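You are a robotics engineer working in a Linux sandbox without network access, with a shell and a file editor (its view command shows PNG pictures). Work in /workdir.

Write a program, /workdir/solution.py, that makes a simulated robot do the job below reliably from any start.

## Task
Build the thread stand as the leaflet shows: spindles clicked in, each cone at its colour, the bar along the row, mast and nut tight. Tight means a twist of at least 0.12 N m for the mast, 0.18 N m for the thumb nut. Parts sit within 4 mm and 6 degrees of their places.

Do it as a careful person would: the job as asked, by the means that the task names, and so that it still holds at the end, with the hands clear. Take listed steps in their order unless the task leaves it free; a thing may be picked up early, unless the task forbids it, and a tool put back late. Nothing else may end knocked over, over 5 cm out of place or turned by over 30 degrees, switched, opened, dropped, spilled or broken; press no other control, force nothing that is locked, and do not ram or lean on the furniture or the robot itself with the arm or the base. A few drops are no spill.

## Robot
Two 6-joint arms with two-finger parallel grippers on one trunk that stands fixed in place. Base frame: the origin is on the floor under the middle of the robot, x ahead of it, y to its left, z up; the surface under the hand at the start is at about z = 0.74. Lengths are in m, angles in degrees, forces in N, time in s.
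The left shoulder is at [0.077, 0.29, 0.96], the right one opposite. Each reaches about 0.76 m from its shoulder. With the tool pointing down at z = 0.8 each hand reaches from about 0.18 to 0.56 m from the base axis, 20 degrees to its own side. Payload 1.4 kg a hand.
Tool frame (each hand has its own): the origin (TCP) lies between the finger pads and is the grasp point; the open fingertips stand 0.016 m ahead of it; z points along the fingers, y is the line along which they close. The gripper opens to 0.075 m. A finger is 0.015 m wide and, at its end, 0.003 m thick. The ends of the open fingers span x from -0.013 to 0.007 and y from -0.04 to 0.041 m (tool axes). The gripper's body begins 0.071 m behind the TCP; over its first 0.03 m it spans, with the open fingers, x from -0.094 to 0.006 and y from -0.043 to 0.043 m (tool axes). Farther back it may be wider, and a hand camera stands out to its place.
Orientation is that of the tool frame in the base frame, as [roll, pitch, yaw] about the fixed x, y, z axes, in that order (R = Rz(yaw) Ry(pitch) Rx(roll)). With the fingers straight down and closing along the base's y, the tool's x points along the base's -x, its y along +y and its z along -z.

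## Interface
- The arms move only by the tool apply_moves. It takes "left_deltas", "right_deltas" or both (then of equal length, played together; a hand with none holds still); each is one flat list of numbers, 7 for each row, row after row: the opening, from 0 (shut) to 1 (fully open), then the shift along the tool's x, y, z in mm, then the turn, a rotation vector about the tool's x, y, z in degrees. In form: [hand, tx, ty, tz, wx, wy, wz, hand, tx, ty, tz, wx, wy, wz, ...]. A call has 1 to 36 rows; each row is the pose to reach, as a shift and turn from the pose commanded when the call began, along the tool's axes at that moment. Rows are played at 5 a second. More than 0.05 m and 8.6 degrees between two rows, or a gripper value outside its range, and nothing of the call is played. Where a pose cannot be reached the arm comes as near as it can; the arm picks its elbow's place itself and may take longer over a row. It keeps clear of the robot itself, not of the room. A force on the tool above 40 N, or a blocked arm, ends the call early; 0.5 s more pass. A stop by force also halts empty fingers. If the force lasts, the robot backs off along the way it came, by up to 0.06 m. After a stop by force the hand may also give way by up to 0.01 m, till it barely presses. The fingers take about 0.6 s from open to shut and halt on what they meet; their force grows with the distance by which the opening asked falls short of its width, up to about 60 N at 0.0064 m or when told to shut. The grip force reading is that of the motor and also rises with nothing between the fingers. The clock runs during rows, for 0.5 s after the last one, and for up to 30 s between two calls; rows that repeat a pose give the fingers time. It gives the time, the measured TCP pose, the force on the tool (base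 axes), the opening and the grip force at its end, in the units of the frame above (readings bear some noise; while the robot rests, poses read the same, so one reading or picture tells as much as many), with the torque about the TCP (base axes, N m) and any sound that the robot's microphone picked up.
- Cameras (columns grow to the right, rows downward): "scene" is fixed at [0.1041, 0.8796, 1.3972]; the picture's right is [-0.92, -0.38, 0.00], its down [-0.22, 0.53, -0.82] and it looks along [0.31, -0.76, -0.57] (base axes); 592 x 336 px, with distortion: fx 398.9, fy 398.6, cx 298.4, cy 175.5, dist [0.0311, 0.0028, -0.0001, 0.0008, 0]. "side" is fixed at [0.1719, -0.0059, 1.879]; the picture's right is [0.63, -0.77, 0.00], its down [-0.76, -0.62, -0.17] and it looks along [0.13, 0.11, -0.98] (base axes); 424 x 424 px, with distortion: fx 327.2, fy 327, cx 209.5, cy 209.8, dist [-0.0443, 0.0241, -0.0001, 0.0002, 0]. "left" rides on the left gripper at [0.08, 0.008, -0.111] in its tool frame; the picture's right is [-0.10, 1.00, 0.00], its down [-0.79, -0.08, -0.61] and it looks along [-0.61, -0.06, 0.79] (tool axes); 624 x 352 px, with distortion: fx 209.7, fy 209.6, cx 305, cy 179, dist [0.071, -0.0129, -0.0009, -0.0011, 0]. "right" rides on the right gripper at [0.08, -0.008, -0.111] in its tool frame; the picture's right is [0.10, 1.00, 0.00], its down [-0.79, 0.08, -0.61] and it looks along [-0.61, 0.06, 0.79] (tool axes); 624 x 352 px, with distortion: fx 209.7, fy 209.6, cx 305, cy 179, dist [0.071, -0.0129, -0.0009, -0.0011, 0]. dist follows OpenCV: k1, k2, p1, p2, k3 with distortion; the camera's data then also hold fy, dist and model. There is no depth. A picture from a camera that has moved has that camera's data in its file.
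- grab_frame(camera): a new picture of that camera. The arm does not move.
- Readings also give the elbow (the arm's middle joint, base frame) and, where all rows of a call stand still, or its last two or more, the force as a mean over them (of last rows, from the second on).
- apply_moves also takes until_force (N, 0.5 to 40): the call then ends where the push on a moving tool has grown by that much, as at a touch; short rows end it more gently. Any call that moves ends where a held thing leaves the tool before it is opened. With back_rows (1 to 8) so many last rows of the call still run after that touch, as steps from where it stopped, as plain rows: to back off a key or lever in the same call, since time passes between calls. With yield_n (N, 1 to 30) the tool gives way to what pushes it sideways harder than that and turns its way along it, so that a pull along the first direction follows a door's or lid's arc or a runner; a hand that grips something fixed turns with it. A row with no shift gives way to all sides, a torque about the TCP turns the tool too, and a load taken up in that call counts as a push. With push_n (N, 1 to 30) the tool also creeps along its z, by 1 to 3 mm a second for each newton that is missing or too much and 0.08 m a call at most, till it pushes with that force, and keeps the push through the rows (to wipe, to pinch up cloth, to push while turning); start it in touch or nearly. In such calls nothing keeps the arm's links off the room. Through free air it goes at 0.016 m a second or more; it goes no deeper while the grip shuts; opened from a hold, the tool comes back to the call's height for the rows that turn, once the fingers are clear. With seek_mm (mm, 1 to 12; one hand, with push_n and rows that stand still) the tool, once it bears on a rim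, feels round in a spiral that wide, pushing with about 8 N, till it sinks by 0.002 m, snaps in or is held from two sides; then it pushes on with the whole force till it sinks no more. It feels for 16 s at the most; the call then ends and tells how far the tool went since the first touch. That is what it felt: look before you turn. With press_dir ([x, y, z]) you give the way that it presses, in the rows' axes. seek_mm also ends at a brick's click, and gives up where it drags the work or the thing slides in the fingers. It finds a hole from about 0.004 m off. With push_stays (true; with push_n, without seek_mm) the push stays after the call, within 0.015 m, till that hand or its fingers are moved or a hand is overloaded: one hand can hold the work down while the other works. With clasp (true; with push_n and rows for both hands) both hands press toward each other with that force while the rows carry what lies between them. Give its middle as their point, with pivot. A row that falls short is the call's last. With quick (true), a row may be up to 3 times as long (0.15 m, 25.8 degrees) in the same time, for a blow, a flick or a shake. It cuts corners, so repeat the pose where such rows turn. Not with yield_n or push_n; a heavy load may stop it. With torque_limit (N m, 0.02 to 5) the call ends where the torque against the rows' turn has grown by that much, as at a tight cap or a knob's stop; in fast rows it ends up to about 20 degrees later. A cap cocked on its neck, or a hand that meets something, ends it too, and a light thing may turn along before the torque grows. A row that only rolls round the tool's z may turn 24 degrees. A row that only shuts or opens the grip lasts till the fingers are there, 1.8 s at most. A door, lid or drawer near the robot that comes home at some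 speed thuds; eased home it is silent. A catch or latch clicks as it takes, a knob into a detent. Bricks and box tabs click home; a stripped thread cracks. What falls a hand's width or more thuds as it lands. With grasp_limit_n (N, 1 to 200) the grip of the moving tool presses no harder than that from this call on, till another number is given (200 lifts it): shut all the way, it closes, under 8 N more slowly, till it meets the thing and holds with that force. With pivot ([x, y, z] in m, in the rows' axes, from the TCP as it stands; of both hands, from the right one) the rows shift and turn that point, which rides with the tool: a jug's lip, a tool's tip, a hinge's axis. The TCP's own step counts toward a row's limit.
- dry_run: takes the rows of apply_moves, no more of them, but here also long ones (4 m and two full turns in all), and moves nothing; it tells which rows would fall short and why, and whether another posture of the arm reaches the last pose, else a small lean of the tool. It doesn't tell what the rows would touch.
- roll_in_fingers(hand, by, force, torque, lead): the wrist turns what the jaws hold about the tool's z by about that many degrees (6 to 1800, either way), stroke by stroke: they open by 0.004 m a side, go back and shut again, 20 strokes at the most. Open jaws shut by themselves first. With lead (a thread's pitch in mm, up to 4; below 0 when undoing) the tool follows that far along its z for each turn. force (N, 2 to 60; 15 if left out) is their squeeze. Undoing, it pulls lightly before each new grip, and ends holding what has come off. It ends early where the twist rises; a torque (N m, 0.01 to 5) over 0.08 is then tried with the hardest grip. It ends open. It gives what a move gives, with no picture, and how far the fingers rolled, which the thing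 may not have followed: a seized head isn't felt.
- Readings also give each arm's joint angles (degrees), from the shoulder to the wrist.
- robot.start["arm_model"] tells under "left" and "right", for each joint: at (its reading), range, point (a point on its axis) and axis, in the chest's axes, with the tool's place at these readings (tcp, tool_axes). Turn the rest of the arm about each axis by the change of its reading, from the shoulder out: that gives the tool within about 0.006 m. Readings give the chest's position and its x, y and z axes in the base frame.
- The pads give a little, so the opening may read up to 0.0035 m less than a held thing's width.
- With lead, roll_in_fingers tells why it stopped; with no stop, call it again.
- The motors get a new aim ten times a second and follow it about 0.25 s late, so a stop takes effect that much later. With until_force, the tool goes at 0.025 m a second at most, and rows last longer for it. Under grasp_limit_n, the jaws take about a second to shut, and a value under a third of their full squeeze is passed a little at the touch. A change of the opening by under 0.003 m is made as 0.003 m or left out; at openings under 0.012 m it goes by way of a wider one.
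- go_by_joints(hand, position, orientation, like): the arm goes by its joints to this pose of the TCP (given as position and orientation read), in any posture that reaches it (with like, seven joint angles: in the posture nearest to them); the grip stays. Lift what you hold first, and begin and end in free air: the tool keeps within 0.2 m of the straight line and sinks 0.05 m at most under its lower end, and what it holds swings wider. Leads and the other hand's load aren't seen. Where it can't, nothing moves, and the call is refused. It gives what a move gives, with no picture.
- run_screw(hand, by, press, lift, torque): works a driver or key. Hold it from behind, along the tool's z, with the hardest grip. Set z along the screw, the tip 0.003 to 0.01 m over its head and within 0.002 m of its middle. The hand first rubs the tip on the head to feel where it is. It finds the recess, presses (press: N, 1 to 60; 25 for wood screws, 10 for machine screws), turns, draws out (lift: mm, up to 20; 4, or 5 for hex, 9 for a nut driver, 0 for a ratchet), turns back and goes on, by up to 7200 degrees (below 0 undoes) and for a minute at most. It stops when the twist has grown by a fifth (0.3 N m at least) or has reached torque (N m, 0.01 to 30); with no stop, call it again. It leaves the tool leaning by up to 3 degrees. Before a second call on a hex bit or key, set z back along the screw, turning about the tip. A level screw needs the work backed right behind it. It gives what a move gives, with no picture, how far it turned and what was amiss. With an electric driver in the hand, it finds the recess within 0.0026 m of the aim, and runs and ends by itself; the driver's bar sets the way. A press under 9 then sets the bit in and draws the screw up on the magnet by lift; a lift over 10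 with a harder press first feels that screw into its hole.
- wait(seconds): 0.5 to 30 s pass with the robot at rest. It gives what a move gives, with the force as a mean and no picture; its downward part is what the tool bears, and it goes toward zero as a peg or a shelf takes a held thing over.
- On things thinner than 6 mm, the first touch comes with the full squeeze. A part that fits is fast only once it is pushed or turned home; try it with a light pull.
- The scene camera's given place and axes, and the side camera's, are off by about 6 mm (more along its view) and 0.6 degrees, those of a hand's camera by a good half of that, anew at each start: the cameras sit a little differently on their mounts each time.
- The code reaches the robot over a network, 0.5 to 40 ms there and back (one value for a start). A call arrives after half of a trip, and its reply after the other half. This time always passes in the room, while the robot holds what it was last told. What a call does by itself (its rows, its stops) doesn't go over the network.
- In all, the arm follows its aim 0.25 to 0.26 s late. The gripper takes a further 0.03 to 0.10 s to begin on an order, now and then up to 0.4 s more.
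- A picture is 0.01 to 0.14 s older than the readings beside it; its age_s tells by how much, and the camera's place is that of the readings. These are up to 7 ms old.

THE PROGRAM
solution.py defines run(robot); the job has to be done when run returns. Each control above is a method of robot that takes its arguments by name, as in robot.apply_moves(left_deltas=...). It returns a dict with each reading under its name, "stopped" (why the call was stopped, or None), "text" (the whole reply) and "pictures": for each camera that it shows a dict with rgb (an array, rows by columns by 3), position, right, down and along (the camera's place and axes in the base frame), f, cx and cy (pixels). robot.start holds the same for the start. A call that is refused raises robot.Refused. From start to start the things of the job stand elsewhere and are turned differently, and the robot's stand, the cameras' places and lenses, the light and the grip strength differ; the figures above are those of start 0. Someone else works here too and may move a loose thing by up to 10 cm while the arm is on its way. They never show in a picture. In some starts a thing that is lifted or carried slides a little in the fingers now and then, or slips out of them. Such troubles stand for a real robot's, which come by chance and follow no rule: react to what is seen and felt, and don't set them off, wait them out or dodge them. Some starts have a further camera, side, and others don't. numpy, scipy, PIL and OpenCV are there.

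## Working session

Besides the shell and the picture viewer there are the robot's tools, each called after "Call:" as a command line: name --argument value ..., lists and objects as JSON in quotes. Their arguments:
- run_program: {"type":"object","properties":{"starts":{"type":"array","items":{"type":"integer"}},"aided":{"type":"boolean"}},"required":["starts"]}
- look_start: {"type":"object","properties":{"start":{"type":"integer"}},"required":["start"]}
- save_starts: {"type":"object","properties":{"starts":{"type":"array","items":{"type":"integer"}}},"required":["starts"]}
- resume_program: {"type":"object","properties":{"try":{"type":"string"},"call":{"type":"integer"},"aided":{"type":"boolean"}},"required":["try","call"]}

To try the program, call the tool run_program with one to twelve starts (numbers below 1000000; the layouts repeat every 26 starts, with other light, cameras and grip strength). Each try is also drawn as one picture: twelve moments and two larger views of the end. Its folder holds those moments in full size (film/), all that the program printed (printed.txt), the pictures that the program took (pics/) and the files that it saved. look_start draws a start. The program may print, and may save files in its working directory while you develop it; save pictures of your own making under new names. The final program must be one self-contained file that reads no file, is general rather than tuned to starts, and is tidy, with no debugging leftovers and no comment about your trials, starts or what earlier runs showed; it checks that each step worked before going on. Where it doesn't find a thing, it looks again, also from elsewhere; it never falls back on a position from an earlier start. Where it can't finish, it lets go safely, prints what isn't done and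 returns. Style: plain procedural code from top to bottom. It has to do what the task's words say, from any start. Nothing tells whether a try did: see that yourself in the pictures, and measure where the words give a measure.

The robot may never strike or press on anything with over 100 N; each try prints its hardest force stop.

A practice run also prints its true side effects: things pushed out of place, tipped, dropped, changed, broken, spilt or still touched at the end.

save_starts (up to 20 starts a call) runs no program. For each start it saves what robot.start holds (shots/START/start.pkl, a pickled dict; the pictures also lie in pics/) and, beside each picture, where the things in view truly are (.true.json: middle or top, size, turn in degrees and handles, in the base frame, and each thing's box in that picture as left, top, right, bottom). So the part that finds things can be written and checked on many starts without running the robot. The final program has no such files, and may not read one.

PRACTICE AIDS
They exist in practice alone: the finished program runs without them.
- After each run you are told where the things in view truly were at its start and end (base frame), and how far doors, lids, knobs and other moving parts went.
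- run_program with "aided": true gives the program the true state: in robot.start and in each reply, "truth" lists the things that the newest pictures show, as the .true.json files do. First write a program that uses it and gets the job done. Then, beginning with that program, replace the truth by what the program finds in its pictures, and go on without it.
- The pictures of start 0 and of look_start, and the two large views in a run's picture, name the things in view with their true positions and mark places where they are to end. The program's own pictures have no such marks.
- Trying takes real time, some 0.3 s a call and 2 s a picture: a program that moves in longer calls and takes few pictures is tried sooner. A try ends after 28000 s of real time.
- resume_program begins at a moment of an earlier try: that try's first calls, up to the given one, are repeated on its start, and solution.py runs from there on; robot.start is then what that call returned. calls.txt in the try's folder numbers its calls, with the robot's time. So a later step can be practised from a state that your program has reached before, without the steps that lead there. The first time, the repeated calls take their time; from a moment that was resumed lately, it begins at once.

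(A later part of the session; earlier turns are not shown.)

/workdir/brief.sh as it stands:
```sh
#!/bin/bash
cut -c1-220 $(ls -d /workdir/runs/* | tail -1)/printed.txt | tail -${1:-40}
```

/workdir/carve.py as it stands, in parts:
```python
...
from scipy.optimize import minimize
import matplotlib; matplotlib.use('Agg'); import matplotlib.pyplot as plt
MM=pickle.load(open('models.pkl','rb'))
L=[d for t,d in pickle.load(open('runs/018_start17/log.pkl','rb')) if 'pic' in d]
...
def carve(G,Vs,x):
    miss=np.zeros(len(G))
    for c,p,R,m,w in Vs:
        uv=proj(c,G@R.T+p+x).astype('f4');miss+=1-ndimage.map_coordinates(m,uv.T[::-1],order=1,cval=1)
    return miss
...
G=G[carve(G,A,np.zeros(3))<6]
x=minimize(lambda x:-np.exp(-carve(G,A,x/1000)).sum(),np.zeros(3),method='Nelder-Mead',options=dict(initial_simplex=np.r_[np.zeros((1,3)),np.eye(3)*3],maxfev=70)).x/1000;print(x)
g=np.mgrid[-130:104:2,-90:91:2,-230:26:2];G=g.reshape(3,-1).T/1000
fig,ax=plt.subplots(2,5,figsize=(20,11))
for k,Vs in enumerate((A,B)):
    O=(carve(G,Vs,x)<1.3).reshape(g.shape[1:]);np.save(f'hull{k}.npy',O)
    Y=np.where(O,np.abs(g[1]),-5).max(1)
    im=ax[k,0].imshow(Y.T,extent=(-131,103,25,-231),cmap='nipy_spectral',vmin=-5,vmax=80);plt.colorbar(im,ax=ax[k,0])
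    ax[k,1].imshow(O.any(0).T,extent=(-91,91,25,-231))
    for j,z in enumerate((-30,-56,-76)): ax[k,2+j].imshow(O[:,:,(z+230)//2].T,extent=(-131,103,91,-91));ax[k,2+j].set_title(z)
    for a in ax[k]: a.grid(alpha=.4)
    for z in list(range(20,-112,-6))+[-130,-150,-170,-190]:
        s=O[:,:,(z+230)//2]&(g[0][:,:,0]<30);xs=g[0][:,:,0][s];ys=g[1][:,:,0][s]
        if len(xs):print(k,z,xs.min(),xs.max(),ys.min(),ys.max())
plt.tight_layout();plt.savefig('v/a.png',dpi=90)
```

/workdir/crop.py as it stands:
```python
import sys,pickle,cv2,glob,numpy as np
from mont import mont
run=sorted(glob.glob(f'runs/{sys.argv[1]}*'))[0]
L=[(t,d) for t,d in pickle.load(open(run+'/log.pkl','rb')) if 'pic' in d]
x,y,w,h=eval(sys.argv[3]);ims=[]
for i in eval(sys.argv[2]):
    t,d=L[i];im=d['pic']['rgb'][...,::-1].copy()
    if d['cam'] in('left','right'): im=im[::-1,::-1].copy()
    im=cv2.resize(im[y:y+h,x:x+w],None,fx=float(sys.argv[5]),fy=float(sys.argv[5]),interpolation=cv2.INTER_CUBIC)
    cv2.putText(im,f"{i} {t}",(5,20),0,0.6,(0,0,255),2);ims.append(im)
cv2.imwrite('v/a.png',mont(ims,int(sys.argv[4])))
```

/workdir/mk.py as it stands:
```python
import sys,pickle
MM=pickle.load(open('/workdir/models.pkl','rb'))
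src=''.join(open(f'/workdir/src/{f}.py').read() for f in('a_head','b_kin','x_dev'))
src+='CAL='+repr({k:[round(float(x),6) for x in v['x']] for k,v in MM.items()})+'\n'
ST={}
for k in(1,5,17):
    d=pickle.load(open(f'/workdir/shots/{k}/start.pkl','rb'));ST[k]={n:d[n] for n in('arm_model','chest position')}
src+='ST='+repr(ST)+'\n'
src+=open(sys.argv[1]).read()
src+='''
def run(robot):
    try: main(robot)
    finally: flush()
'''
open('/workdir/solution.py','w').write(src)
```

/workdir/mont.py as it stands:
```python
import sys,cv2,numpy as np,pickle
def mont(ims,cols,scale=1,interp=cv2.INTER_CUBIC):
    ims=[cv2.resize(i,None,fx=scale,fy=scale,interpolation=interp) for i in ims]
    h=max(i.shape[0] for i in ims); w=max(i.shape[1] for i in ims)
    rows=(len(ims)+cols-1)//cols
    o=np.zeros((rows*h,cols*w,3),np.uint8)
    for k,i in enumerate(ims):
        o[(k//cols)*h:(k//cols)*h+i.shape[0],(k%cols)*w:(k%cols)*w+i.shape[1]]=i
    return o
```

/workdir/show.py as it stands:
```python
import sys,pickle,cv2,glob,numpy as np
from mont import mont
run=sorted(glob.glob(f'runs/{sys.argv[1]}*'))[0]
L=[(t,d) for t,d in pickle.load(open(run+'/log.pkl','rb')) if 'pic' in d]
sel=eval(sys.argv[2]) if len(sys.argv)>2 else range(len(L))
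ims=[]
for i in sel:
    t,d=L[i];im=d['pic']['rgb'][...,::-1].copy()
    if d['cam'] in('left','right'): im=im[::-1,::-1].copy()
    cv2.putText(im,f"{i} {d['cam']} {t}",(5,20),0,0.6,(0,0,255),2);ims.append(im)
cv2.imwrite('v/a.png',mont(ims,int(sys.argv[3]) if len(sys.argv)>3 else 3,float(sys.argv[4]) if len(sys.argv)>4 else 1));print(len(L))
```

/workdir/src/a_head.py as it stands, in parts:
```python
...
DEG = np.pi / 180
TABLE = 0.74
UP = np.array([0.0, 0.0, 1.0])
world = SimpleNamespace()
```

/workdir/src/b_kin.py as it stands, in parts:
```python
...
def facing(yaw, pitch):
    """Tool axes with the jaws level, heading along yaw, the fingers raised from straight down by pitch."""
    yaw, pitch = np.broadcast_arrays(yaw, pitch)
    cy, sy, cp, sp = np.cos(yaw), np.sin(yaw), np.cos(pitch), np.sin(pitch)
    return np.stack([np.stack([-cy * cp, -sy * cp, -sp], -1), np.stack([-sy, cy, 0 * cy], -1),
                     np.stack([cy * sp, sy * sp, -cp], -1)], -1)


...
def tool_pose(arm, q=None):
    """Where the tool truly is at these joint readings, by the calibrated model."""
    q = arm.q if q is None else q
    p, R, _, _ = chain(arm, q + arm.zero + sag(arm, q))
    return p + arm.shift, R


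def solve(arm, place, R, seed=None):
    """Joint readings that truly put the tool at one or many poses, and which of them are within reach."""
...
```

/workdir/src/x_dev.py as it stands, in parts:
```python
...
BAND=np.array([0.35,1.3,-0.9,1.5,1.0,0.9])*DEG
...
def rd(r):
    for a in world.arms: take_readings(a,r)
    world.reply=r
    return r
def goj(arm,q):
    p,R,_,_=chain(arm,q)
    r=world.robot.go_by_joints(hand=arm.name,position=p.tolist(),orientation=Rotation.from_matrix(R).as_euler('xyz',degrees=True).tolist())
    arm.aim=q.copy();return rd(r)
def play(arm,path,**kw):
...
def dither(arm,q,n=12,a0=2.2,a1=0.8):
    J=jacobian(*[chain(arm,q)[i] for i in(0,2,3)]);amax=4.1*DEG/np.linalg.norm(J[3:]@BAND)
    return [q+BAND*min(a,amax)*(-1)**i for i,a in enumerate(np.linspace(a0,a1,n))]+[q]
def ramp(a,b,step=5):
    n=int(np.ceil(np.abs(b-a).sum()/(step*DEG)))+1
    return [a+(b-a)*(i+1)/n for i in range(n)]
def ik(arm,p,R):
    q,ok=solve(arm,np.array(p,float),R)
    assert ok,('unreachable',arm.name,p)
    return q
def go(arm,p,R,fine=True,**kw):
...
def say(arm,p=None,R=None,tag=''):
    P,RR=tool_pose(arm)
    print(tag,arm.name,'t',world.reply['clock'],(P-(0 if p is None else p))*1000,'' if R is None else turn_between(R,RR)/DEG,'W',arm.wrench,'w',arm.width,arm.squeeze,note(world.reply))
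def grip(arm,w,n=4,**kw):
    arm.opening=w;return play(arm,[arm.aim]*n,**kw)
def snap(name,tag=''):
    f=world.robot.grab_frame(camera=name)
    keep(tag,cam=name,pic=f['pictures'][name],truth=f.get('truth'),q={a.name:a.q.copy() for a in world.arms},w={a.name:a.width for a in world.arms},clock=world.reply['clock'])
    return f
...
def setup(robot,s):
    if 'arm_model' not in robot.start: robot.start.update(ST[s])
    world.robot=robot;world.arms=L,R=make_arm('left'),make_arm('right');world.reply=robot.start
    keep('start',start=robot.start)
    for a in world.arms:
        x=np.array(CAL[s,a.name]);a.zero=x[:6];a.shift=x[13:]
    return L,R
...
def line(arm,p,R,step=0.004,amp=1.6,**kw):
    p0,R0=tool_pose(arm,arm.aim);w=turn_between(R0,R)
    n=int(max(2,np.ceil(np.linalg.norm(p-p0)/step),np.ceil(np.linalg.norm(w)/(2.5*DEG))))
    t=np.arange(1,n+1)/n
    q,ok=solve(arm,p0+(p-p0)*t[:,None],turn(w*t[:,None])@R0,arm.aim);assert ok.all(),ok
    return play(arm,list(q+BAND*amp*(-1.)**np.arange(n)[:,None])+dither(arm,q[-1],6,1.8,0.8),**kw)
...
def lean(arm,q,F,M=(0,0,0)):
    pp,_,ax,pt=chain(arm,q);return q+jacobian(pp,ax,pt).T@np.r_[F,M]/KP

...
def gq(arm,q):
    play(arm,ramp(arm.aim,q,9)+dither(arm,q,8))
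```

View /workdir/v/a.png

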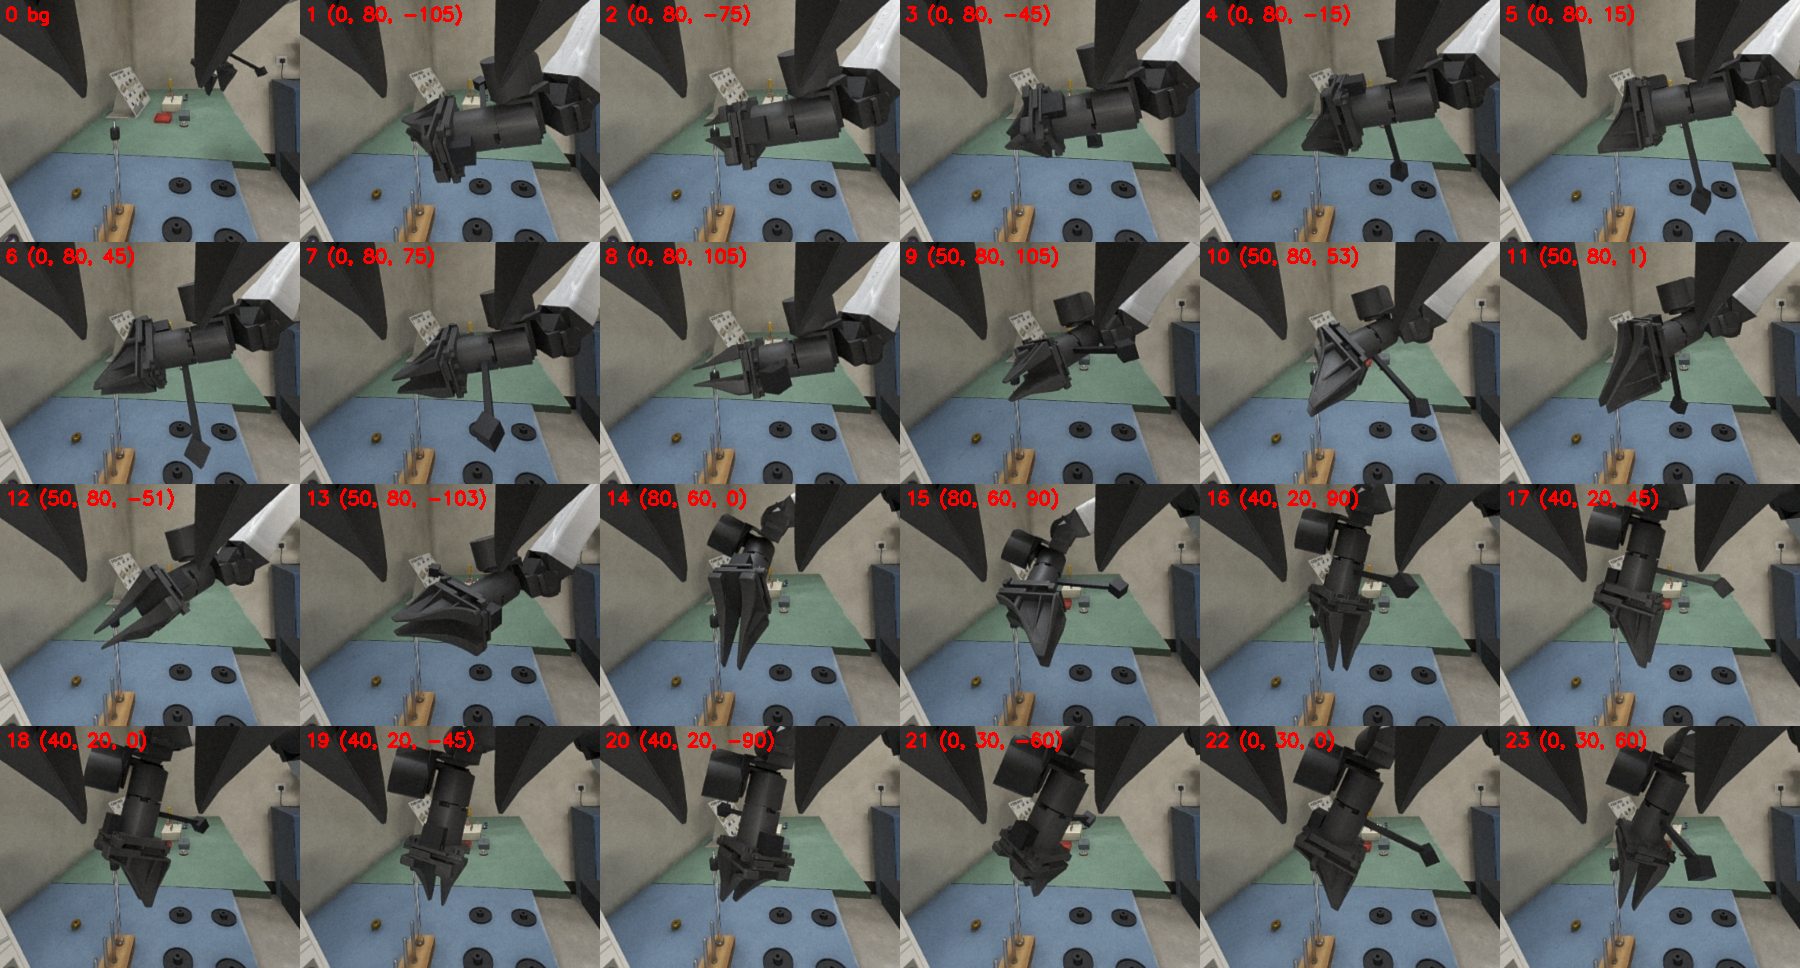

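```bash
cd /workdir; export OMP_NUM_THREADS=1 OPENBLAS_NUM_THREADS=1; python - <<'E'
s=open('carve.py').read()
s=s.replace("import matplotlib; matplotlib.use('Agg'); import matplotlib.pyplot as plt\n","")
a=s.index("fig,ax=");b=s.index("    for z in list(")
s=s[:a]+'''ims=[]
for k,Vs in enumerate((A,B)):
    O=(carve(G,Vs,x)<1.3).reshape(g.shape[1:]);np.save(f'hull{k}.npy',O)
    Y=np.where(O,np.abs(g[1])+15,0).max(1)
    ims+=[cv2.applyColorMap(np.clip(Y.T*2.8,0,255).astype('u1'),cv2.COLORMAP_TURBO)]+[np.dstack([m.T.astype('u1')*200]*3) for m in [O.any(0)]+[O[:,:,(z+230)//2] for z in(-40,-60,-76)]]
'''+s[b:].replace("plt.tight_layout();plt.savefig('v/a.png',dpi=90)","cv2.imwrite('v/a.png',mont(ims,5,2.5,cv2.INTER_NEAREST))")
open('carve.py','w').write(s)
E
python carve.py | pr -2 -t -w 70
```

```text
[ 0.30833796 -1.47240278 -0.534995 1 20 -130 18 -90 28
0 20 -130 28 -90 90		   1 14 -130 28 -90 30
0 14 -130 28 -90 90		   1 8 -130 28 -90 42
0 8 -130 28 -90 90		   1 2 -130 28 -90 56
0 2 -130 28 -90 90		   1 -4 -130 28 -90 68
0 -4 -130 28 -90 90		   1 -10 -130 28 -90 78
0 -10 -130 28 -90 90		   1 -16 -130 28 -90 90
0 -16 -130 28 -90 90		   1 -22 -130 28 -90 90
0 -22 -130 28 -90 90		   1 -28 -130 28 -90 90
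0 -28 -130 28 -90 90		   1 -34 -130 28 -90 90
0 -34 -130 28 -90 90		   1 -40 -130 28 -90 90
0 -40 -130 28 -90 90		   1 -46 -130 28 -90 90
0 -46 -130 28 -90 90		   1 -52 -130 28 -90 90
0 -52 -130 28 -90 90		   1 -58 -130 28 -90 90
0 -58 -130 28 -90 90		   1 -64 -130 28 -90 90
0 -64 -130 28 -90 90		   1 -70 -130 28 -90 90
0 -70 -130 28 -90 90		   1 -76 -130 28 -90 90
0 -76 -130 28 -90 90		   1 -82 -130 28 -90 90
0 -82 -130 28 -90 90		   1 -88 -130 28 -90 90
0 -88 -130 28 -90 90		   1 -94 -130 28 -90 90
0 -94 -130 28 -90 90		   1 -100 -130 28 -90 90
0 -100 -130 28 -90 90		   1 -106 -130 28 -90 90
0 -106 -130 28 -90 90		   1 -130 -130 28 -90 90
0 -130 -130 28 -90 90		   1 -150 -130 28 -90 90
0 -150 -130 28 -90 90		   1 -170 -130 28 -90 90
0 -170 -130 28 -90 90		   1 -190 -130 20 -90 90
0 -190 -130 14 -90 90
```

```bash
cd /workdir; export OMP_NUM_THREADS=1 OPENBLAS_NUM_THREADS=1; sed -i 's/cval=1/cval=0/; s/-np.exp(-carve(G,A,x\/1000)).sum()/-np.exp(-carve(G,A,x\/1000)).sum()+3*x@x/' carve.py; python carve.py | pr -2 -t -w 70
```

```text
[ 0.00275618 -0.00933203 -0.001093 1 14 -6 4 -36 34
0 14 -6 4 -14 12		   1 8 -12 4 -38 36
0 8 -12 4 -16 14		   1 2 -18 6 -40 36
0 2 -18 4 -18 18		   1 -4 -24 6 -42 38
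0 -4 -24 6 -20 18		   1 -10 -30 6 -44 40
0 -10 -30 6 -22 22		   1 -16 -36 6 -48 42
0 -16 -38 6 -24 24		   1 -22 -44 8 -50 44
0 -22 -44 8 -28 26		   1 -28 -50 8 -54 48
0 -28 -54 10 -32 28		   1 -34 -56 8 -56 50
0 -34 -64 10 -36 34		   1 -40 -66 10 -62 54
0 -40 -76 10 -36 36		   1 -46 -80 10 -60 56
0 -46 -82 10 -38 36		   1 -52 -94 10 -62 56
0 -52 -94 10 -38 38		   1 -58 -98 8 -66 58
0 -58 -98 10 -40 40		   1 -64 -98 8 -60 58
0 -64 -102 8 -42 40		   1 -70 -102 10 -56 56
0 -70 -102 10 -46 42		   1 -76 -100 8 -56 50
0 -76 -100 8 -48 44		   1 -82 -98 4 -46 46
0 -82 -98 6 -44 44		   1 -88 -100 -4 -46 40
0 -88 -98 -4 -40 38		   1 -94 -98 -14 -40 30
0 -94 -98 -12 -40 32		   1 -100 -98 -16 -32 28
0 -100 -98 -16 -34 28		   1 -106 -96 -16 -32 28
0 -106 -96 -14 -30 28		   1 -130 -74 -12 -28 28
0 -130 -74 2 -28 28		   1 -150 -130 -16 -40 28
0 -150 -130 -16 -40 30		   1 -170 -112 -16 -50 28
0 -170 -116 -16 -50 30		   1 -190 -130 -16 -54 28
0 -190 -112 -16 -48 30
```

View /workdir/v/a.png

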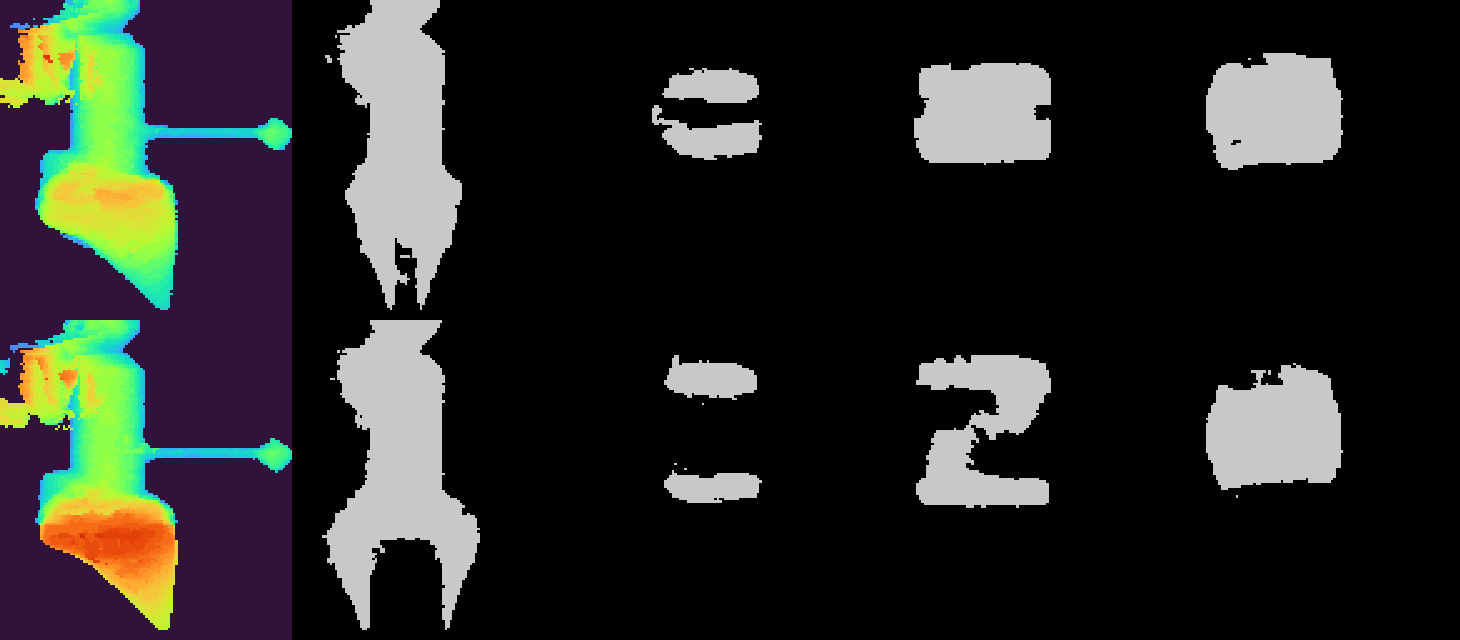

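```bash
cd /workdir; cat >> src/x_dev.py <<'E'
def begin(robot,s,wl=0.075,wr=0.075):
    if 'left_position' not in robot.start: robot.start=dict(robot.wait(seconds=0.5))
    L,R=setup(robot,s);L.opening=wl;R.opening=wr
    goj(R,R.q);goj(L,L.q);return L,R
def onbase(u,z=0):
    return np.array([0.4207,0.034,TABLE+z])+u*np.array([np.cos(-95*DEG),np.sin(-95*DEG),0])+0.0052*np.array([np.cos(-5*DEG),np.sin(-5*DEG),0])
def push(arm,q,F,n=6,amp=1.5):
    t=lean(arm,q,-F*UP);return play(arm,ramp(arm.aim,t,3)+dither(arm,t,n,amp,0.8))
E
cat > e5.py <<'E'
def main(robot):
    L,R=begin(robot,1,wr=0)
    grip(R,0.04);p,Rt=tool_pose(R);line(R,p+0.05*UP-0.02*Rt[:,2],Rt,step=0.01)
    for k,u in((3,0.14),(2,0.056)):
        s=np.array([0.545,-0.088,TABLE])+k*0.045*np.array([0.0349,-0.9994,0])
        pit=45*DEG
        Rt=facing(5*DEG,pit);p=s+0.080*UP;R.opening=0.02
        gq(R,ik(R,p+[-0.05,-0.03,0.15],Rt));go(R,p-0.05*Rt[:,2],Rt);snap('right','pre');line(R,p,Rt);go(R,p,Rt);snap('right','at')
        grip(R,0);say(R,p,Rt,'shut');line(R,p+0.04*UP,Rt);snap('right','lifted')
        Rt=facing(70*DEG,pit);p=onbase(u,0.100)
        line(R,p+[0,-0.03,0.06],Rt,step=0.02);line(R,p+0.01*UP,Rt,step=0.01);go(R,p+0.005*UP,Rt);snap('right','over');snap('left','over')
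        line(R,p-0.008*UP,Rt,step=0.002);say(R,p,Rt,'down');snap('right','down')
        q=R.aim.copy()
        for F in(3,6,10,14,18,24,30):
            push(R,q,F);say(R,p,Rt,F)
            if 'click' in world.reply['text']:break
        snap('right','pushed');snap('left','pushed')
        push(R,q,0);say(R,p,Rt,'eased')
        push(R,q,-5);say(R,p,Rt,'pull');push(R,q,0)
        grip(R,0.02);line(R,p+0.06*UP-0.03*Rt[:,2],Rt);snap('right','off')
E
python mk.py e5.py
```

```text
(no output)
```

Call:
resume_program --try "015_start1" --call 195

```text
start 1: the program ran to its end; ended at 778 s after 85 calls; force stops 0; side effects: none; picture: runs/019_start1/film.png
truly, at the start (base frame, m): thread stand base middle [0.42, 0.034, 0.755], turned -95.0 degrees; cone dish middle [0.612, -0.39, 0.747], turned -3.0 degrees; cone adapter middle [0.49, 0.332, 0.761], turned 42.0 degrees; yellow thread cone middle [0.413, 0.294, 0.796], turned -100.0 degrees; cone dish middle [0.452, -0.289, 0.747], turned 85.0 degrees; cone adapter middle [0.559, 0.234, 0.761], turned 79.0 degrees; orange thread cone middle [0.3, 0.273, 0.796], turned -170.0 degrees; cone dish middle [0.292, -0.207, 0.747], turned -73.0 degrees; cone adapter middle [0.571, 0.159, 0.761], turned -15.0 degrees; teal thread cone middle [0.453, 0.437, 0.796], turned -162.0 degrees; cone dish middle [0.296, -0.322, 0.747], turned -163.0 degrees; cone adapter middle [0.537, -0.014, 0.761], turned -90.0 degrees; purple thread cone middle [0.317, 0.444, 0.796], turned -152.0 degrees; thread guide bar middle [0.294, 0.025, 0.758], turned -78.0 degrees; spindle middle [0.545, -0.088, 0.799], turned -88.0 degrees; spindle middle [0.547, -0.133, 0.799], turned -88.0 degrees
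truly, at the end (base frame, m): thread stand base middle [0.421, 0.034, 0.755], turned -95.0 degrees; cone dish middle [0.612, -0.39, 0.747], turned -3.0 degrees; cone adapter middle [0.49, 0.332, 0.761], turned 42.0 degrees; yellow thread cone middle [0.413, 0.294, 0.796], turned -100.0 degrees; cone dish middle [0.452, -0.289, 0.747], turned 85.0 degrees; cone adapter middle [0.559, 0.234, 0.761], turned 79.0 degrees; orange thread cone middle [0.3, 0.273, 0.796], turned -170.0 degrees; cone dish middle [0.292, -0.207, 0.747], turned -73.0 degrees; cone adapter middle [0.571, 0.159, 0.761], turned -15.0 degrees; teal thread cone middle [0.453, 0.437, 0.796], turned -162.0 degrees; cone dish middle [0.296, -0.322, 0.747], turned -163.0 degrees; cone adapter middle [0.537, -0.014, 0.761], turned -90.0 degrees; purple thread cone middle [0.317, 0.444, 0.796], turned -152.0 degrees; thread guide bar middle [0.294, 0.025, 0.758], turned -78.0 degrees; spindle middle [0.544, -0.088, 0.799], turned -89.0 degrees; spindle middle [0.545, -0.133, 0.799], turned -89.0 degrees
07 58.9 
6 right t 642.4 [ -1.48  -1.18 -12.77] [-0.27  0.54 -0.05] W [ 0.8   0.6   4.1  -0.02 -0.01  0.01] w 0.007 59.0 
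10 right t 645.0 [ -2.21  -0.83 -13.65] [-0.4   0.64  0.02] W [ 0.4  -0.3   8.1  -0.05  0.    0.02] w 0.007 59.3 
14 right t 647.5 [ -2.95  -1.46 -14.65] [-0.32  0.41 -0.01] W [ 1.   -0.2  11.3  -0.11  0.03  0.02] w 0.007 59.5 
18 right t 650.0 [ -3.85  -1.87 -15.86] [-0.34  0.78 -0.08] W [ 0.2  -1.6  14.8  -0.05  0.07 -0.02] w 0.007 58.6 
24 right t 652.6 [ -5.    -2.83 -18.69] [-0.35  1.1  -0.16] W [-0.3  -1.   20.2  -0.21  0.13 -0.04] w 0.007 59.0 heard: snap
30 right t 655.1 [ -8.55  -2.86 -23.37] [-0.47  1.87 -0.05] W [ 1.6  -1.   22.3  -0.17  0.13  0.  ] w 0.007 58.8 
eased right t 659.4 [ -1.25   0.33 -12.58] [0.03 0.2  0.01] W [ 1.8   1.1  -3.1   0.12  0.12  0.01] w 0.007 58.6 
pull right t 661.9 [ -0.25  -0.34 -11.89] [-0.04  0.1  -0.13] W [ 0.    1.2  -8.5   0.26  0.01  0.  ] w 0.007 59.1 
 right t 691.5 [ 0.06 -0.04 -0.75] [ 0.11  0.04 -0.12] W [ 0.5   1.    0.   -0.05  0.03  0.01] w 0.0199 0.1 
 right t 707.9 [ 0.71 -0.6   0.8 ] [-0.01 -0.2   0.03] W [ 0.7   0.   -0.6  -0.04  0.03  0.02] w 0.0199 0.1 
shut right t 709.5 [ 0.71 -0.36  0.89] [ 0.01 -0.21  0.07] W [ 1.1   0.    0.   -0.02 -0.03 -0.01] w 0.0065 59.4 
 right t 737.9 [-0.02 -0.56 -0.82] [-0.03  0.07 -0.11] W [-0.2  -0.4  -0.4  -0.01 -0.01 -0.04] w 0.0068 58.8 
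down right t 741.8 [ 1.54  0.95 -0.77] [ 0.28 -0.34 -0.26] W [ 0.5   0.    3.4  -0.05  0.09 -0.04] w 0.0068 58.5 
3 right t 744.3 [ 1.52  0.83 -1.92] [ 0.23 -0.26 -0.28] W [ 0.2  -0.7   5.6  -0.12  0.04 -0.01] w 0.0068 59.3 
6 right t 746.9 [ 1.44  0.28 -2.33] [ 0.47 -0.14 -0.26] W [-1.   -1.1   8.8  -0.16  0.13 -0.02] w 0.0068 59.1 
10 right t 749.4 [ 0.67  0.49 -3.33] [ 0.47 -0.06 -0.18] W [-2.1  -1.6  11.6  -0.21  0.14  0.03] w 0.0068 59.1 
14 right t 752.0 [-0.19  0.51 -4.31] [ 0.68 -0.12 -0.16] W [-1.5  -2.4  15.9  -0.16  0.09 -0.06] w 0.0068 58.8 
18 right t 754.5 [-0.91  0.34 -5.53] [ 0.98  0.25 -0.04] W [-1.9  -1.5  19.5  -0.19  0.14 -0.02] w 0.0068 59.0 
24 right t 757.3 [ -4.66  -1.29 -12.57] [ 0.64  1.16 -0.04] W [-0.4  -3.4  23.3  -0.27  0.13 -0.03] w 0.0068 59.1 
30 right t 760.0 [ -5.83  -1.32 -14.62] [0.81 1.31 0.13] W [-2.5  -2.4  28.1  -0.2   0.11 -0.04] w 0.0068 59.0 
eased right t 764.4 [ 2.2   2.98 -0.99] [ 1.42 -0.64 -0.02] W [-0.5  -0.7   0.4   0.03  0.   -0.01] w 0.0068 58.7 
pull right t 767.0 [5.01 3.75 1.73] [ 1.57 -1.31 -0.05] W [-0.7  -0.7   0.1   0.    0.07  0.  ] w 0.0068 59.3
```

```bash
cd /workdir; ./brief.sh 60; python show.py 019 "[0,1,2,3,5,6,7,8,17]" 3 1
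```

```text
 right t 589.6 [-0.19 -0.67 -1.28] [-0.05  0.19 -0.15] W [ 0.2   0.4   0.1  -0.02  0.02 -0.02] w 0.0198 0.0 
 right t 603.5 [-0.63 -0.05 -0.46] [-0.06  0.07 -0.01] W [-0.6   0.2  -0.2   0.01  0.   -0.02] w 0.0198 0.0 
shut right t 605.0 [-0.59  0.07 -0.46] [-0.04  0.09  0.02] W [-1.1   0.7  -0.2  -0.03  0.02 -0.01] w 0.007 58.9 
 right t 633.9 [-0.71 -0.3  -1.36] [-0.04  0.26 -0.09] W [ 1.9   0.5   0.1  -0.04 -0.01 -0.03] w 0.007 59.2 
down right t 637.7 [ -1.    -0.42 -10.78] [-0.3   0.65 -0.05] W [ 1.7  -0.1  -0.2   0.01  0.07 -0.01] w 0.007 58.7 
3 right t 640.1 [ -0.74  -1.76 -12.19] [-0.26  0.44 -0.16] W [ 0.8  -0.5   1.4  -0.01 -0.01  0.01] w 0.007 58.9 
6 right t 642.4 [ -1.48  -1.18 -12.77] [-0.27  0.54 -0.05] W [ 0.8   0.6   4.1  -0.02 -0.01  0.01] w 0.007 59.0 
10 right t 645.0 [ -2.21  -0.83 -13.65] [-0.4   0.64  0.02] W [ 0.4  -0.3   8.1  -0.05  0.    0.02] w 0.007 59.3 
14 right t 647.5 [ -2.95  -1.46 -14.65] [-0.32  0.41 -0.01] W [ 1.   -0.2  11.3  -0.11  0.03  0.02] w 0.007 59.5 
18 right t 650.0 [ -3.85  -1.87 -15.86] [-0.34  0.78 -0.08] W [ 0.2  -1.6  14.8  -0.05  0.07 -0.02] w 0.007 58.6 
24 right t 652.6 [ -5.    -2.83 -18.69] [-0.35  1.1  -0.16] W [-0.3  -1.   20.2  -0.21  0.13 -0.04] w 0.007 59.0 heard: snap
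30 right t 655.1 [ -8.55  -2.86 -23.37] [-0.47  1.87 -0.05] W [ 1.6  -1.   22.3  -0.17  0.13  0.  ] w 0.007 58.8 
eased right t 659.4 [ -1.25   0.33 -12.58] [0.03 0.2  0.01] W [ 1.8   1.1  -3.1   0.12  0.12  0.01] w 0.007 58.6 
pull right t 661.9 [ -0.25  -0.34 -11.89] [-0.04  0.1  -0.13] W [ 0.    1.2  -8.5   0.26  0.01  0.  ] w 0.007 59.1 
 right t 691.5 [ 0.06 -0.04 -0.75] [ 0.11  0.04 -0.12] W [ 0.5   1.    0.   -0.05  0.03  0.01] w 0.0199 0.1 
 right t 707.9 [ 0.71 -0.6   0.8 ] [-0.01 -0.2   0.03] W [ 0.7   0.   -0.6  -0.04  0.03  0.02] w 0.0199 0.1 
shut right t 709.5 [ 0.71 -0.36  0.89] [ 0.01 -0.21  0.07] W [ 1.1   0.    0.   -0.02 -0.03 -0.01] w 0.0065 59.4 
 right t 737.9 [-0.02 -0.56 -0.82] [-0.03  0.07 -0.11] W [-0.2  -0.4  -0.4  -0.01 -0.01 -0.04] w 0.0068 58.8 
down right t 741.8 [ 1.54  0.95 -0.77] [ 0.28 -0.34 -0.26] W [ 0.5   0.    3.4  -0.05  0.09 -0.04] w 0.0068 58.5 
3 right t 744.3 [ 1.52  0.83 -1.92] [ 0.23 -0.26 -0.28] W [ 0.2  -0.7   5.6  -0.12  0.04 -0.01] w 0.0068 59.3 
6 right t 746.9 [ 1.44  0.28 -2.33] [ 0.47 -0.14 -0.26] W [-1.   -1.1   8.8  -0.16  0.13 -0.02] w 0.0068 59.1 
10 right t 749.4 [ 0.67  0.49 -3.33] [ 0.47 -0.06 -0.18] W [-2.1  -1.6  11.6  -0.21  0.14  0.03] w 0.0068 59.1 
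14 right t 752.0 [-0.19  0.51 -4.31] [ 0.68 -0.12 -0.16] W [-1.5  -2.4  15.9  -0.16  0.09 -0.06] w 0.0068 58.8 
18 right t 754.5 [-0.91  0.34 -5.53] [ 0.98  0.25 -0.04] W [-1.9  -1.5  19.5  -0.19  0.14 -0.02] w 0.0068 59.0 
24 right t 757.3 [ -4.66  -1.29 -12.57] [ 0.64  1.16 -0.04] W [-0.4  -3.4  23.3  -0.27  0.13 -0.03] w 0.0068 59.1 
30 right t 760.0 [ -5.83  -1.32 -14.62] [0.81 1.31 0.13] W [-2.5  -2.4  28.1  -0.2   0.11 -0.04] w 0.0068 59.0 
eased right t 764.4 [ 2.2   2.98 -0.99] [ 1.42 -0.64 -0.02] W [-0.5  -0.7   0.4   0.03  0.   -0.01] w 0.0068 58.7 
pull right t 767.0 [5.01 3.75 1.73] [ 1.57 -1.31 -0.05] W [-0.7  -0.7   0.1   0.    0.07  0.  ] w 0.0068 59.3 
18
```

View /workdir/v/a.png

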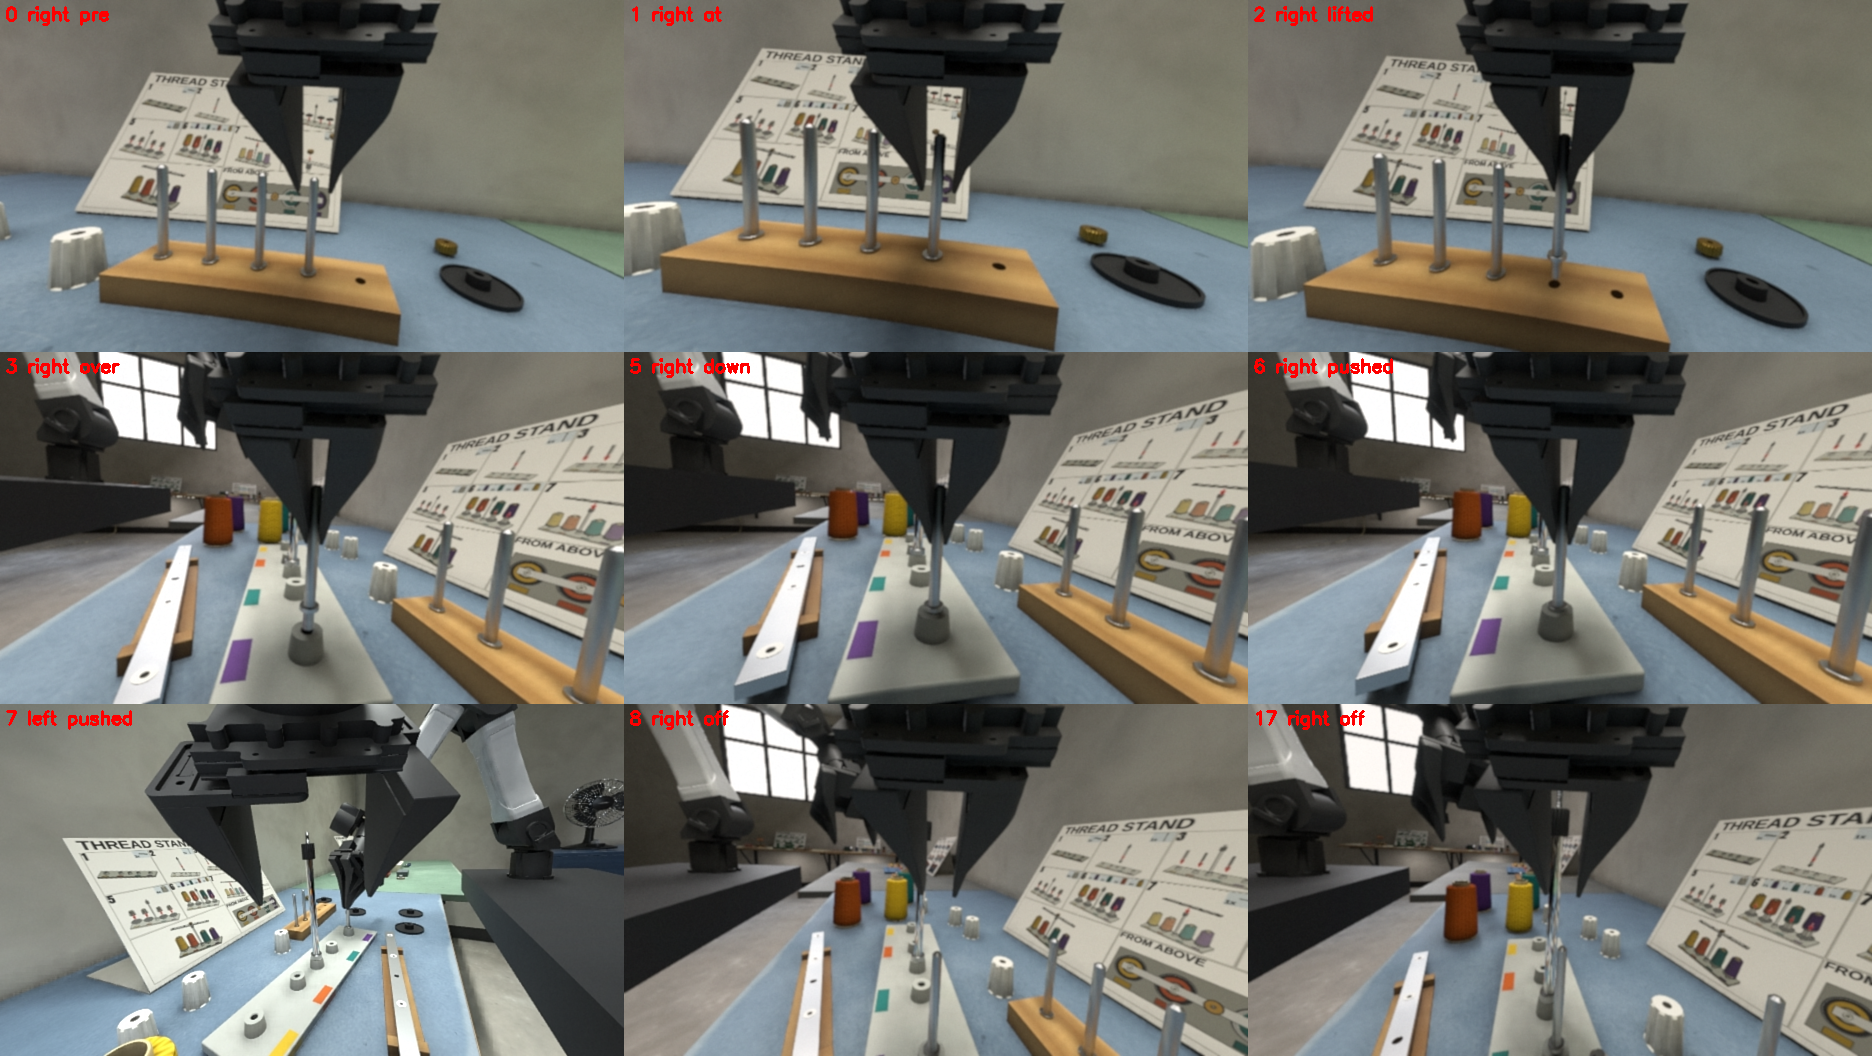

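```bash
cd /workdir; python crop.py 019 "[3,5,6,12,14,15,17]" "(270,190,76,160)" 7 3.4
```

```text
(no output)
```

View /workdir/v/a.png

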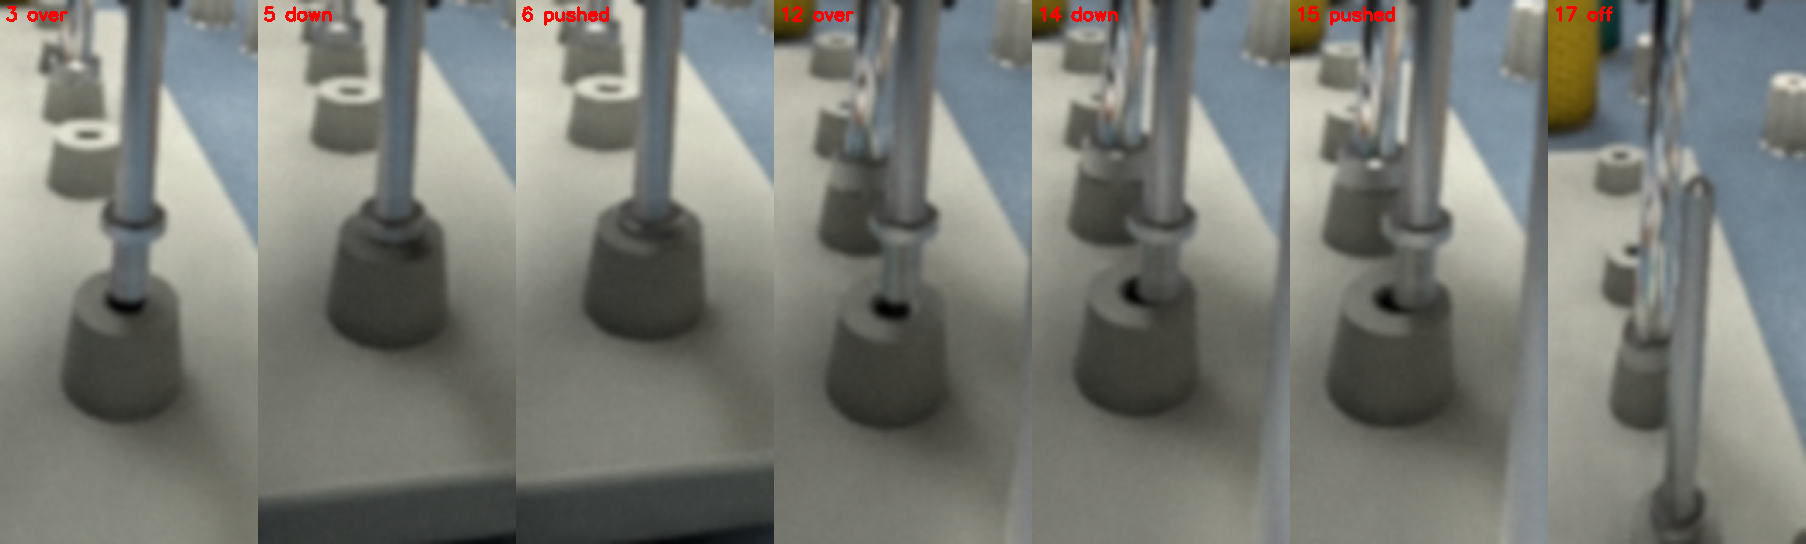

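```bash
cd /workdir; grep -n grab runs/019_start1/calls.txt | tail -7; cat >> src/x_dev.py <<'E'
def spiral(arm,p,R,rad,F,n=34,per=8,amp=1.3):
    k=np.arange(n);r=rad*np.minimum(1,(k+3)/n*1.15);a=k*2*np.pi/per
    q,ok=solve(arm,p+np.c_[r*np.cos(a),r*np.sin(a),0*r],R,arm.aim)
    q=np.array([lean(arm,x,-F*UP) for x in q])
    q0=lean(arm,ik(arm,p,R),-F*UP)
    return play(arm,list(q+BAND*amp*(-1.)**k[:,None])+[q0,q0])
E
cat > e6.py <<'E'
def main(robot):
    L,R=begin(robot,1,wr=0)
    Rt=facing(70*DEG,45*DEG);p0=onbase(0.056,0.100)+[-0.002,0.0007,0]
    for mode in('seek','s6','s9'):
      for a in(0,90,180,270):
        p=p0+0.0035*np.array([np.cos(a*DEG),np.sin(a*DEG),0])
        line(R,p0+0.01*UP,Rt);go(R,p+0.003*UP,Rt)
        push(R,R.aim,3);say(R,p0,Rt,'touch');snap('right',mode+' touch')
        if mode=='seek':
            r=rd(robot.apply_moves(right_deltas=[0,0,0,0,0,0,0]*3,push_n=6,seek_mm=6,press_dir=(Rt.T@-UP).tolist()));say(R,p0,Rt,mode)
            goj(R,R.q)
        else:
            spiral(R,p,Rt,int(mode[1:])*MM,4);say(R,p0,Rt,mode)
        snap('right',mode)
E
python mk.py e6.py
```

```text
254:254 713.1 s grab_frame
262:262 738.0 s grab_frame
263:263 738.0 s grab_frame
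265:265 741.8 s grab_frame
273:273 760.0 s grab_frame
274:274 760.1 s grab_frame
280:280 777.7 s grab_frame
```

Call:
resume_program --try "019_start1" --call 263

```text
start 1: the program ran to its end; ended at 1088 s after 114 calls; force stops 0; side effects: ts spindle2 is still touched; picture: runs/020_start1/film.png
truly, at the start (base frame, m): thread stand base middle [0.42, 0.034, 0.755], turned -95.0 degrees; cone dish middle [0.612, -0.39, 0.747], turned -3.0 degrees; cone adapter middle [0.49, 0.332, 0.761], turned 42.0 degrees; yellow thread cone middle [0.413, 0.294, 0.796], turned -100.0 degrees; cone dish middle [0.452, -0.289, 0.747], turned 85.0 degrees; cone adapter middle [0.559, 0.234, 0.761], turned 79.0 degrees; orange thread cone middle [0.3, 0.273, 0.796], turned -170.0 degrees; cone dish middle [0.292, -0.207, 0.747], turned -73.0 degrees; cone adapter middle [0.571, 0.159, 0.761], turned -15.0 degrees; teal thread cone middle [0.453, 0.437, 0.796], turned -162.0 degrees; cone dish middle [0.296, -0.322, 0.747], turned -163.0 degrees; cone adapter middle [0.537, -0.014, 0.761], turned -90.0 degrees; purple thread cone middle [0.317, 0.444, 0.796], turned -152.0 degrees; thread guide bar middle [0.294, 0.025, 0.758], turned -78.0 degrees; spindle middle [0.545, -0.088, 0.799], turned -88.0 degrees; spindle middle [0.547, -0.133, 0.799], turned -88.0 degrees
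truly, at the end (base frame, m): thread stand base middle [0.42, 0.034, 0.755], turned -95.0 degrees; cone dish middle [0.612, -0.39, 0.747], turned -3.0 degrees; cone adapter middle [0.49, 0.332, 0.761], turned 42.0 degrees; yellow thread cone middle [0.413, 0.294, 0.796], turned -100.0 degrees; cone dish middle [0.452, -0.289, 0.747], turned 85.0 degrees; cone adapter middle [0.559, 0.234, 0.761], turned 79.0 degrees; orange thread cone middle [0.3, 0.273, 0.796], turned -170.0 degrees; cone dish middle [0.292, -0.207, 0.747], turned -73.0 degrees; cone adapter middle [0.571, 0.159, 0.761], turned -15.0 degrees; teal thread cone middle [0.453, 0.437, 0.796], turned -162.0 degrees; cone dish middle [0.296, -0.322, 0.747], turned -163.0 degrees; cone adapter middle [0.537, -0.014, 0.761], turned -90.0 degrees; purple thread cone middle [0.317, 0.444, 0.796], turned -152.0 degrees; thread guide bar middle [0.294, 0.025, 0.758], turned -78.0 degrees; spindle middle [0.544, -0.088, 0.799], turned -89.0 degrees; spindle middle [0.545, -0.133, 0.799], turned -89.0 degrees
0.5   0.03] W [ 0.4   1.3  -0.3   0.06 -0.01 -0.01] w 0.007 59.1 
s6 right t 908.1 [ 1.22  0.45 -2.44] [0.25 0.57 0.37] W [0.1  0.   2.4  0.04 0.   0.03] w 0.007 58.8 
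 right t 923.5 [ 0.18 -0.8  -1.54] [-0.25  0.01 -0.21] W [ 0.7   0.3  -1.   -0.05 -0.02  0.01] w 0.007 58.4 
touch right t 926.0 [-0.12  2.33  0.63] [-0.43  0.11 -0.31] W [ 0.2   1.    0.3   0.01 -0.08  0.02] w 0.007 59.3 
s6 right t 933.8 [ 0.01  2.23 -2.53] [-0.36  0.29 -0.06] W [ 0.   -0.3   3.   -0.03  0.01  0.03] w 0.007 59.2 
 right t 949.2 [2.26 0.53 1.49] [ 0.24 -0.84  0.08] W [ 2.    0.9  -1.6   0.04 -0.15  0.  ] w 0.007 59.0 
touch right t 951.7 [-1.39 -0.13  3.8 ] [ 0.18 -0.69 -0.05] W [ 2.7   1.2   0.1   0.11 -0.12  0.02] w 0.007 59.5 
s6 right t 959.5 [-1.84  0.37 -2.3 ] [ 0.04 -0.52  0.11] W [ 0.4  -1.9   1.9   0.04 -0.06  0.03] w 0.007 59.2 
 right t 974.9 [ 0.74  1.4  -0.1 ] [ 0.29 -0.25  0.24] W [ 1.5   2.6  -0.3   0.08 -0.09 -0.05] w 0.007 58.8 
touch right t 977.5 [ 0.11 -2.5   1.7 ] [ 0.25 -0.17  0.27] W [ 1.9   2.9  -1.5   0.19 -0.07 -0.03] w 0.007 59.2 
s6 right t 985.3 [-0.4  -1.57 -2.09] [0.38 0.03 0.49] W [ 2.3   1.4   1.5   0.09 -0.04  0.02] w 0.007 59.1 
 right t 1000.6 [-1.97 -0.58 -1.33] [-0.24  0.46 -0.05] W [ 0.   -0.7  -1.1  -0.05  0.01 -0.02] w 0.007 58.2 
touch right t 1003.2 [ 1.49 -1.05 -0.95] [-0.43  0.74 -0.08] W [1.   0.7  0.5  0.03 0.02 0.01] w 0.007 59.1 
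s9 right t 1011.0 [ 1.42 -0.39 -2.63] [-0.03  1.26  0.31] W [ 0.9  -0.8   5.7  -0.13  0.15 -0.02] w 0.007 58.9 
 right t 1026.4 [-0.34 -2.07 -1.8 ] [-0.44  0.11 -0.3 ] W [-1.1  -2.3  -0.8  -0.1  -0.02  0.01] w 0.007 59.0 
touch right t 1028.9 [-0.9   1.68 -0.94] [-0.6   0.3  -0.32] W [ 1.2  -0.9   0.6  -0.04 -0.08 -0.03] w 0.007 59.0 
s9 right t 1036.8 [ 0.2   1.17 -2.47] [-0.42  0.71 -0.01] W [ 0.9  -0.5   5.2  -0.04  0.03  0.03] w 0.007 59.0 
 right t 1052.1 [1.48 0.43 0.52] [ 0.05 -0.67 -0.  ] W [ 2.6   0.4  -1.1   0.06 -0.12  0.01] w 0.007 59.6 
touch right t 1054.7 [-2.28 -0.23  2.56] [-0.03 -0.53 -0.04] W [ 2.5   1.8  -1.1   0.11 -0.16 -0.01] w 0.007 59.0 
s9 right t 1062.5 [-1.05  0.37 -2.5 ] [-0.2   0.02  0.27] W [ 0.3  -0.6   5.7  -0.09  0.11  0.  ] w 0.007 59.3 
 right t 1077.9 [0.41 0.98 0.34] [ 0.25 -0.23  0.13] W [ 2.1   1.1  -1.5   0.05 -0.03  0.04] w 0.007 59.1 
touch right t 1080.4 [-0.18 -2.8   2.46] [ 0.18 -0.13  0.17] W [ 2.3   2.2  -0.8   0.14 -0.07 -0.02] w 0.007 59.1 
s9 right t 1088.2 [-0.54 -1.72 -2.49] [-0.01  0.35  0.5 ] W [ 0.5   0.1   3.5  -0.04  0.03  0.02] w 0.007 59.2
```

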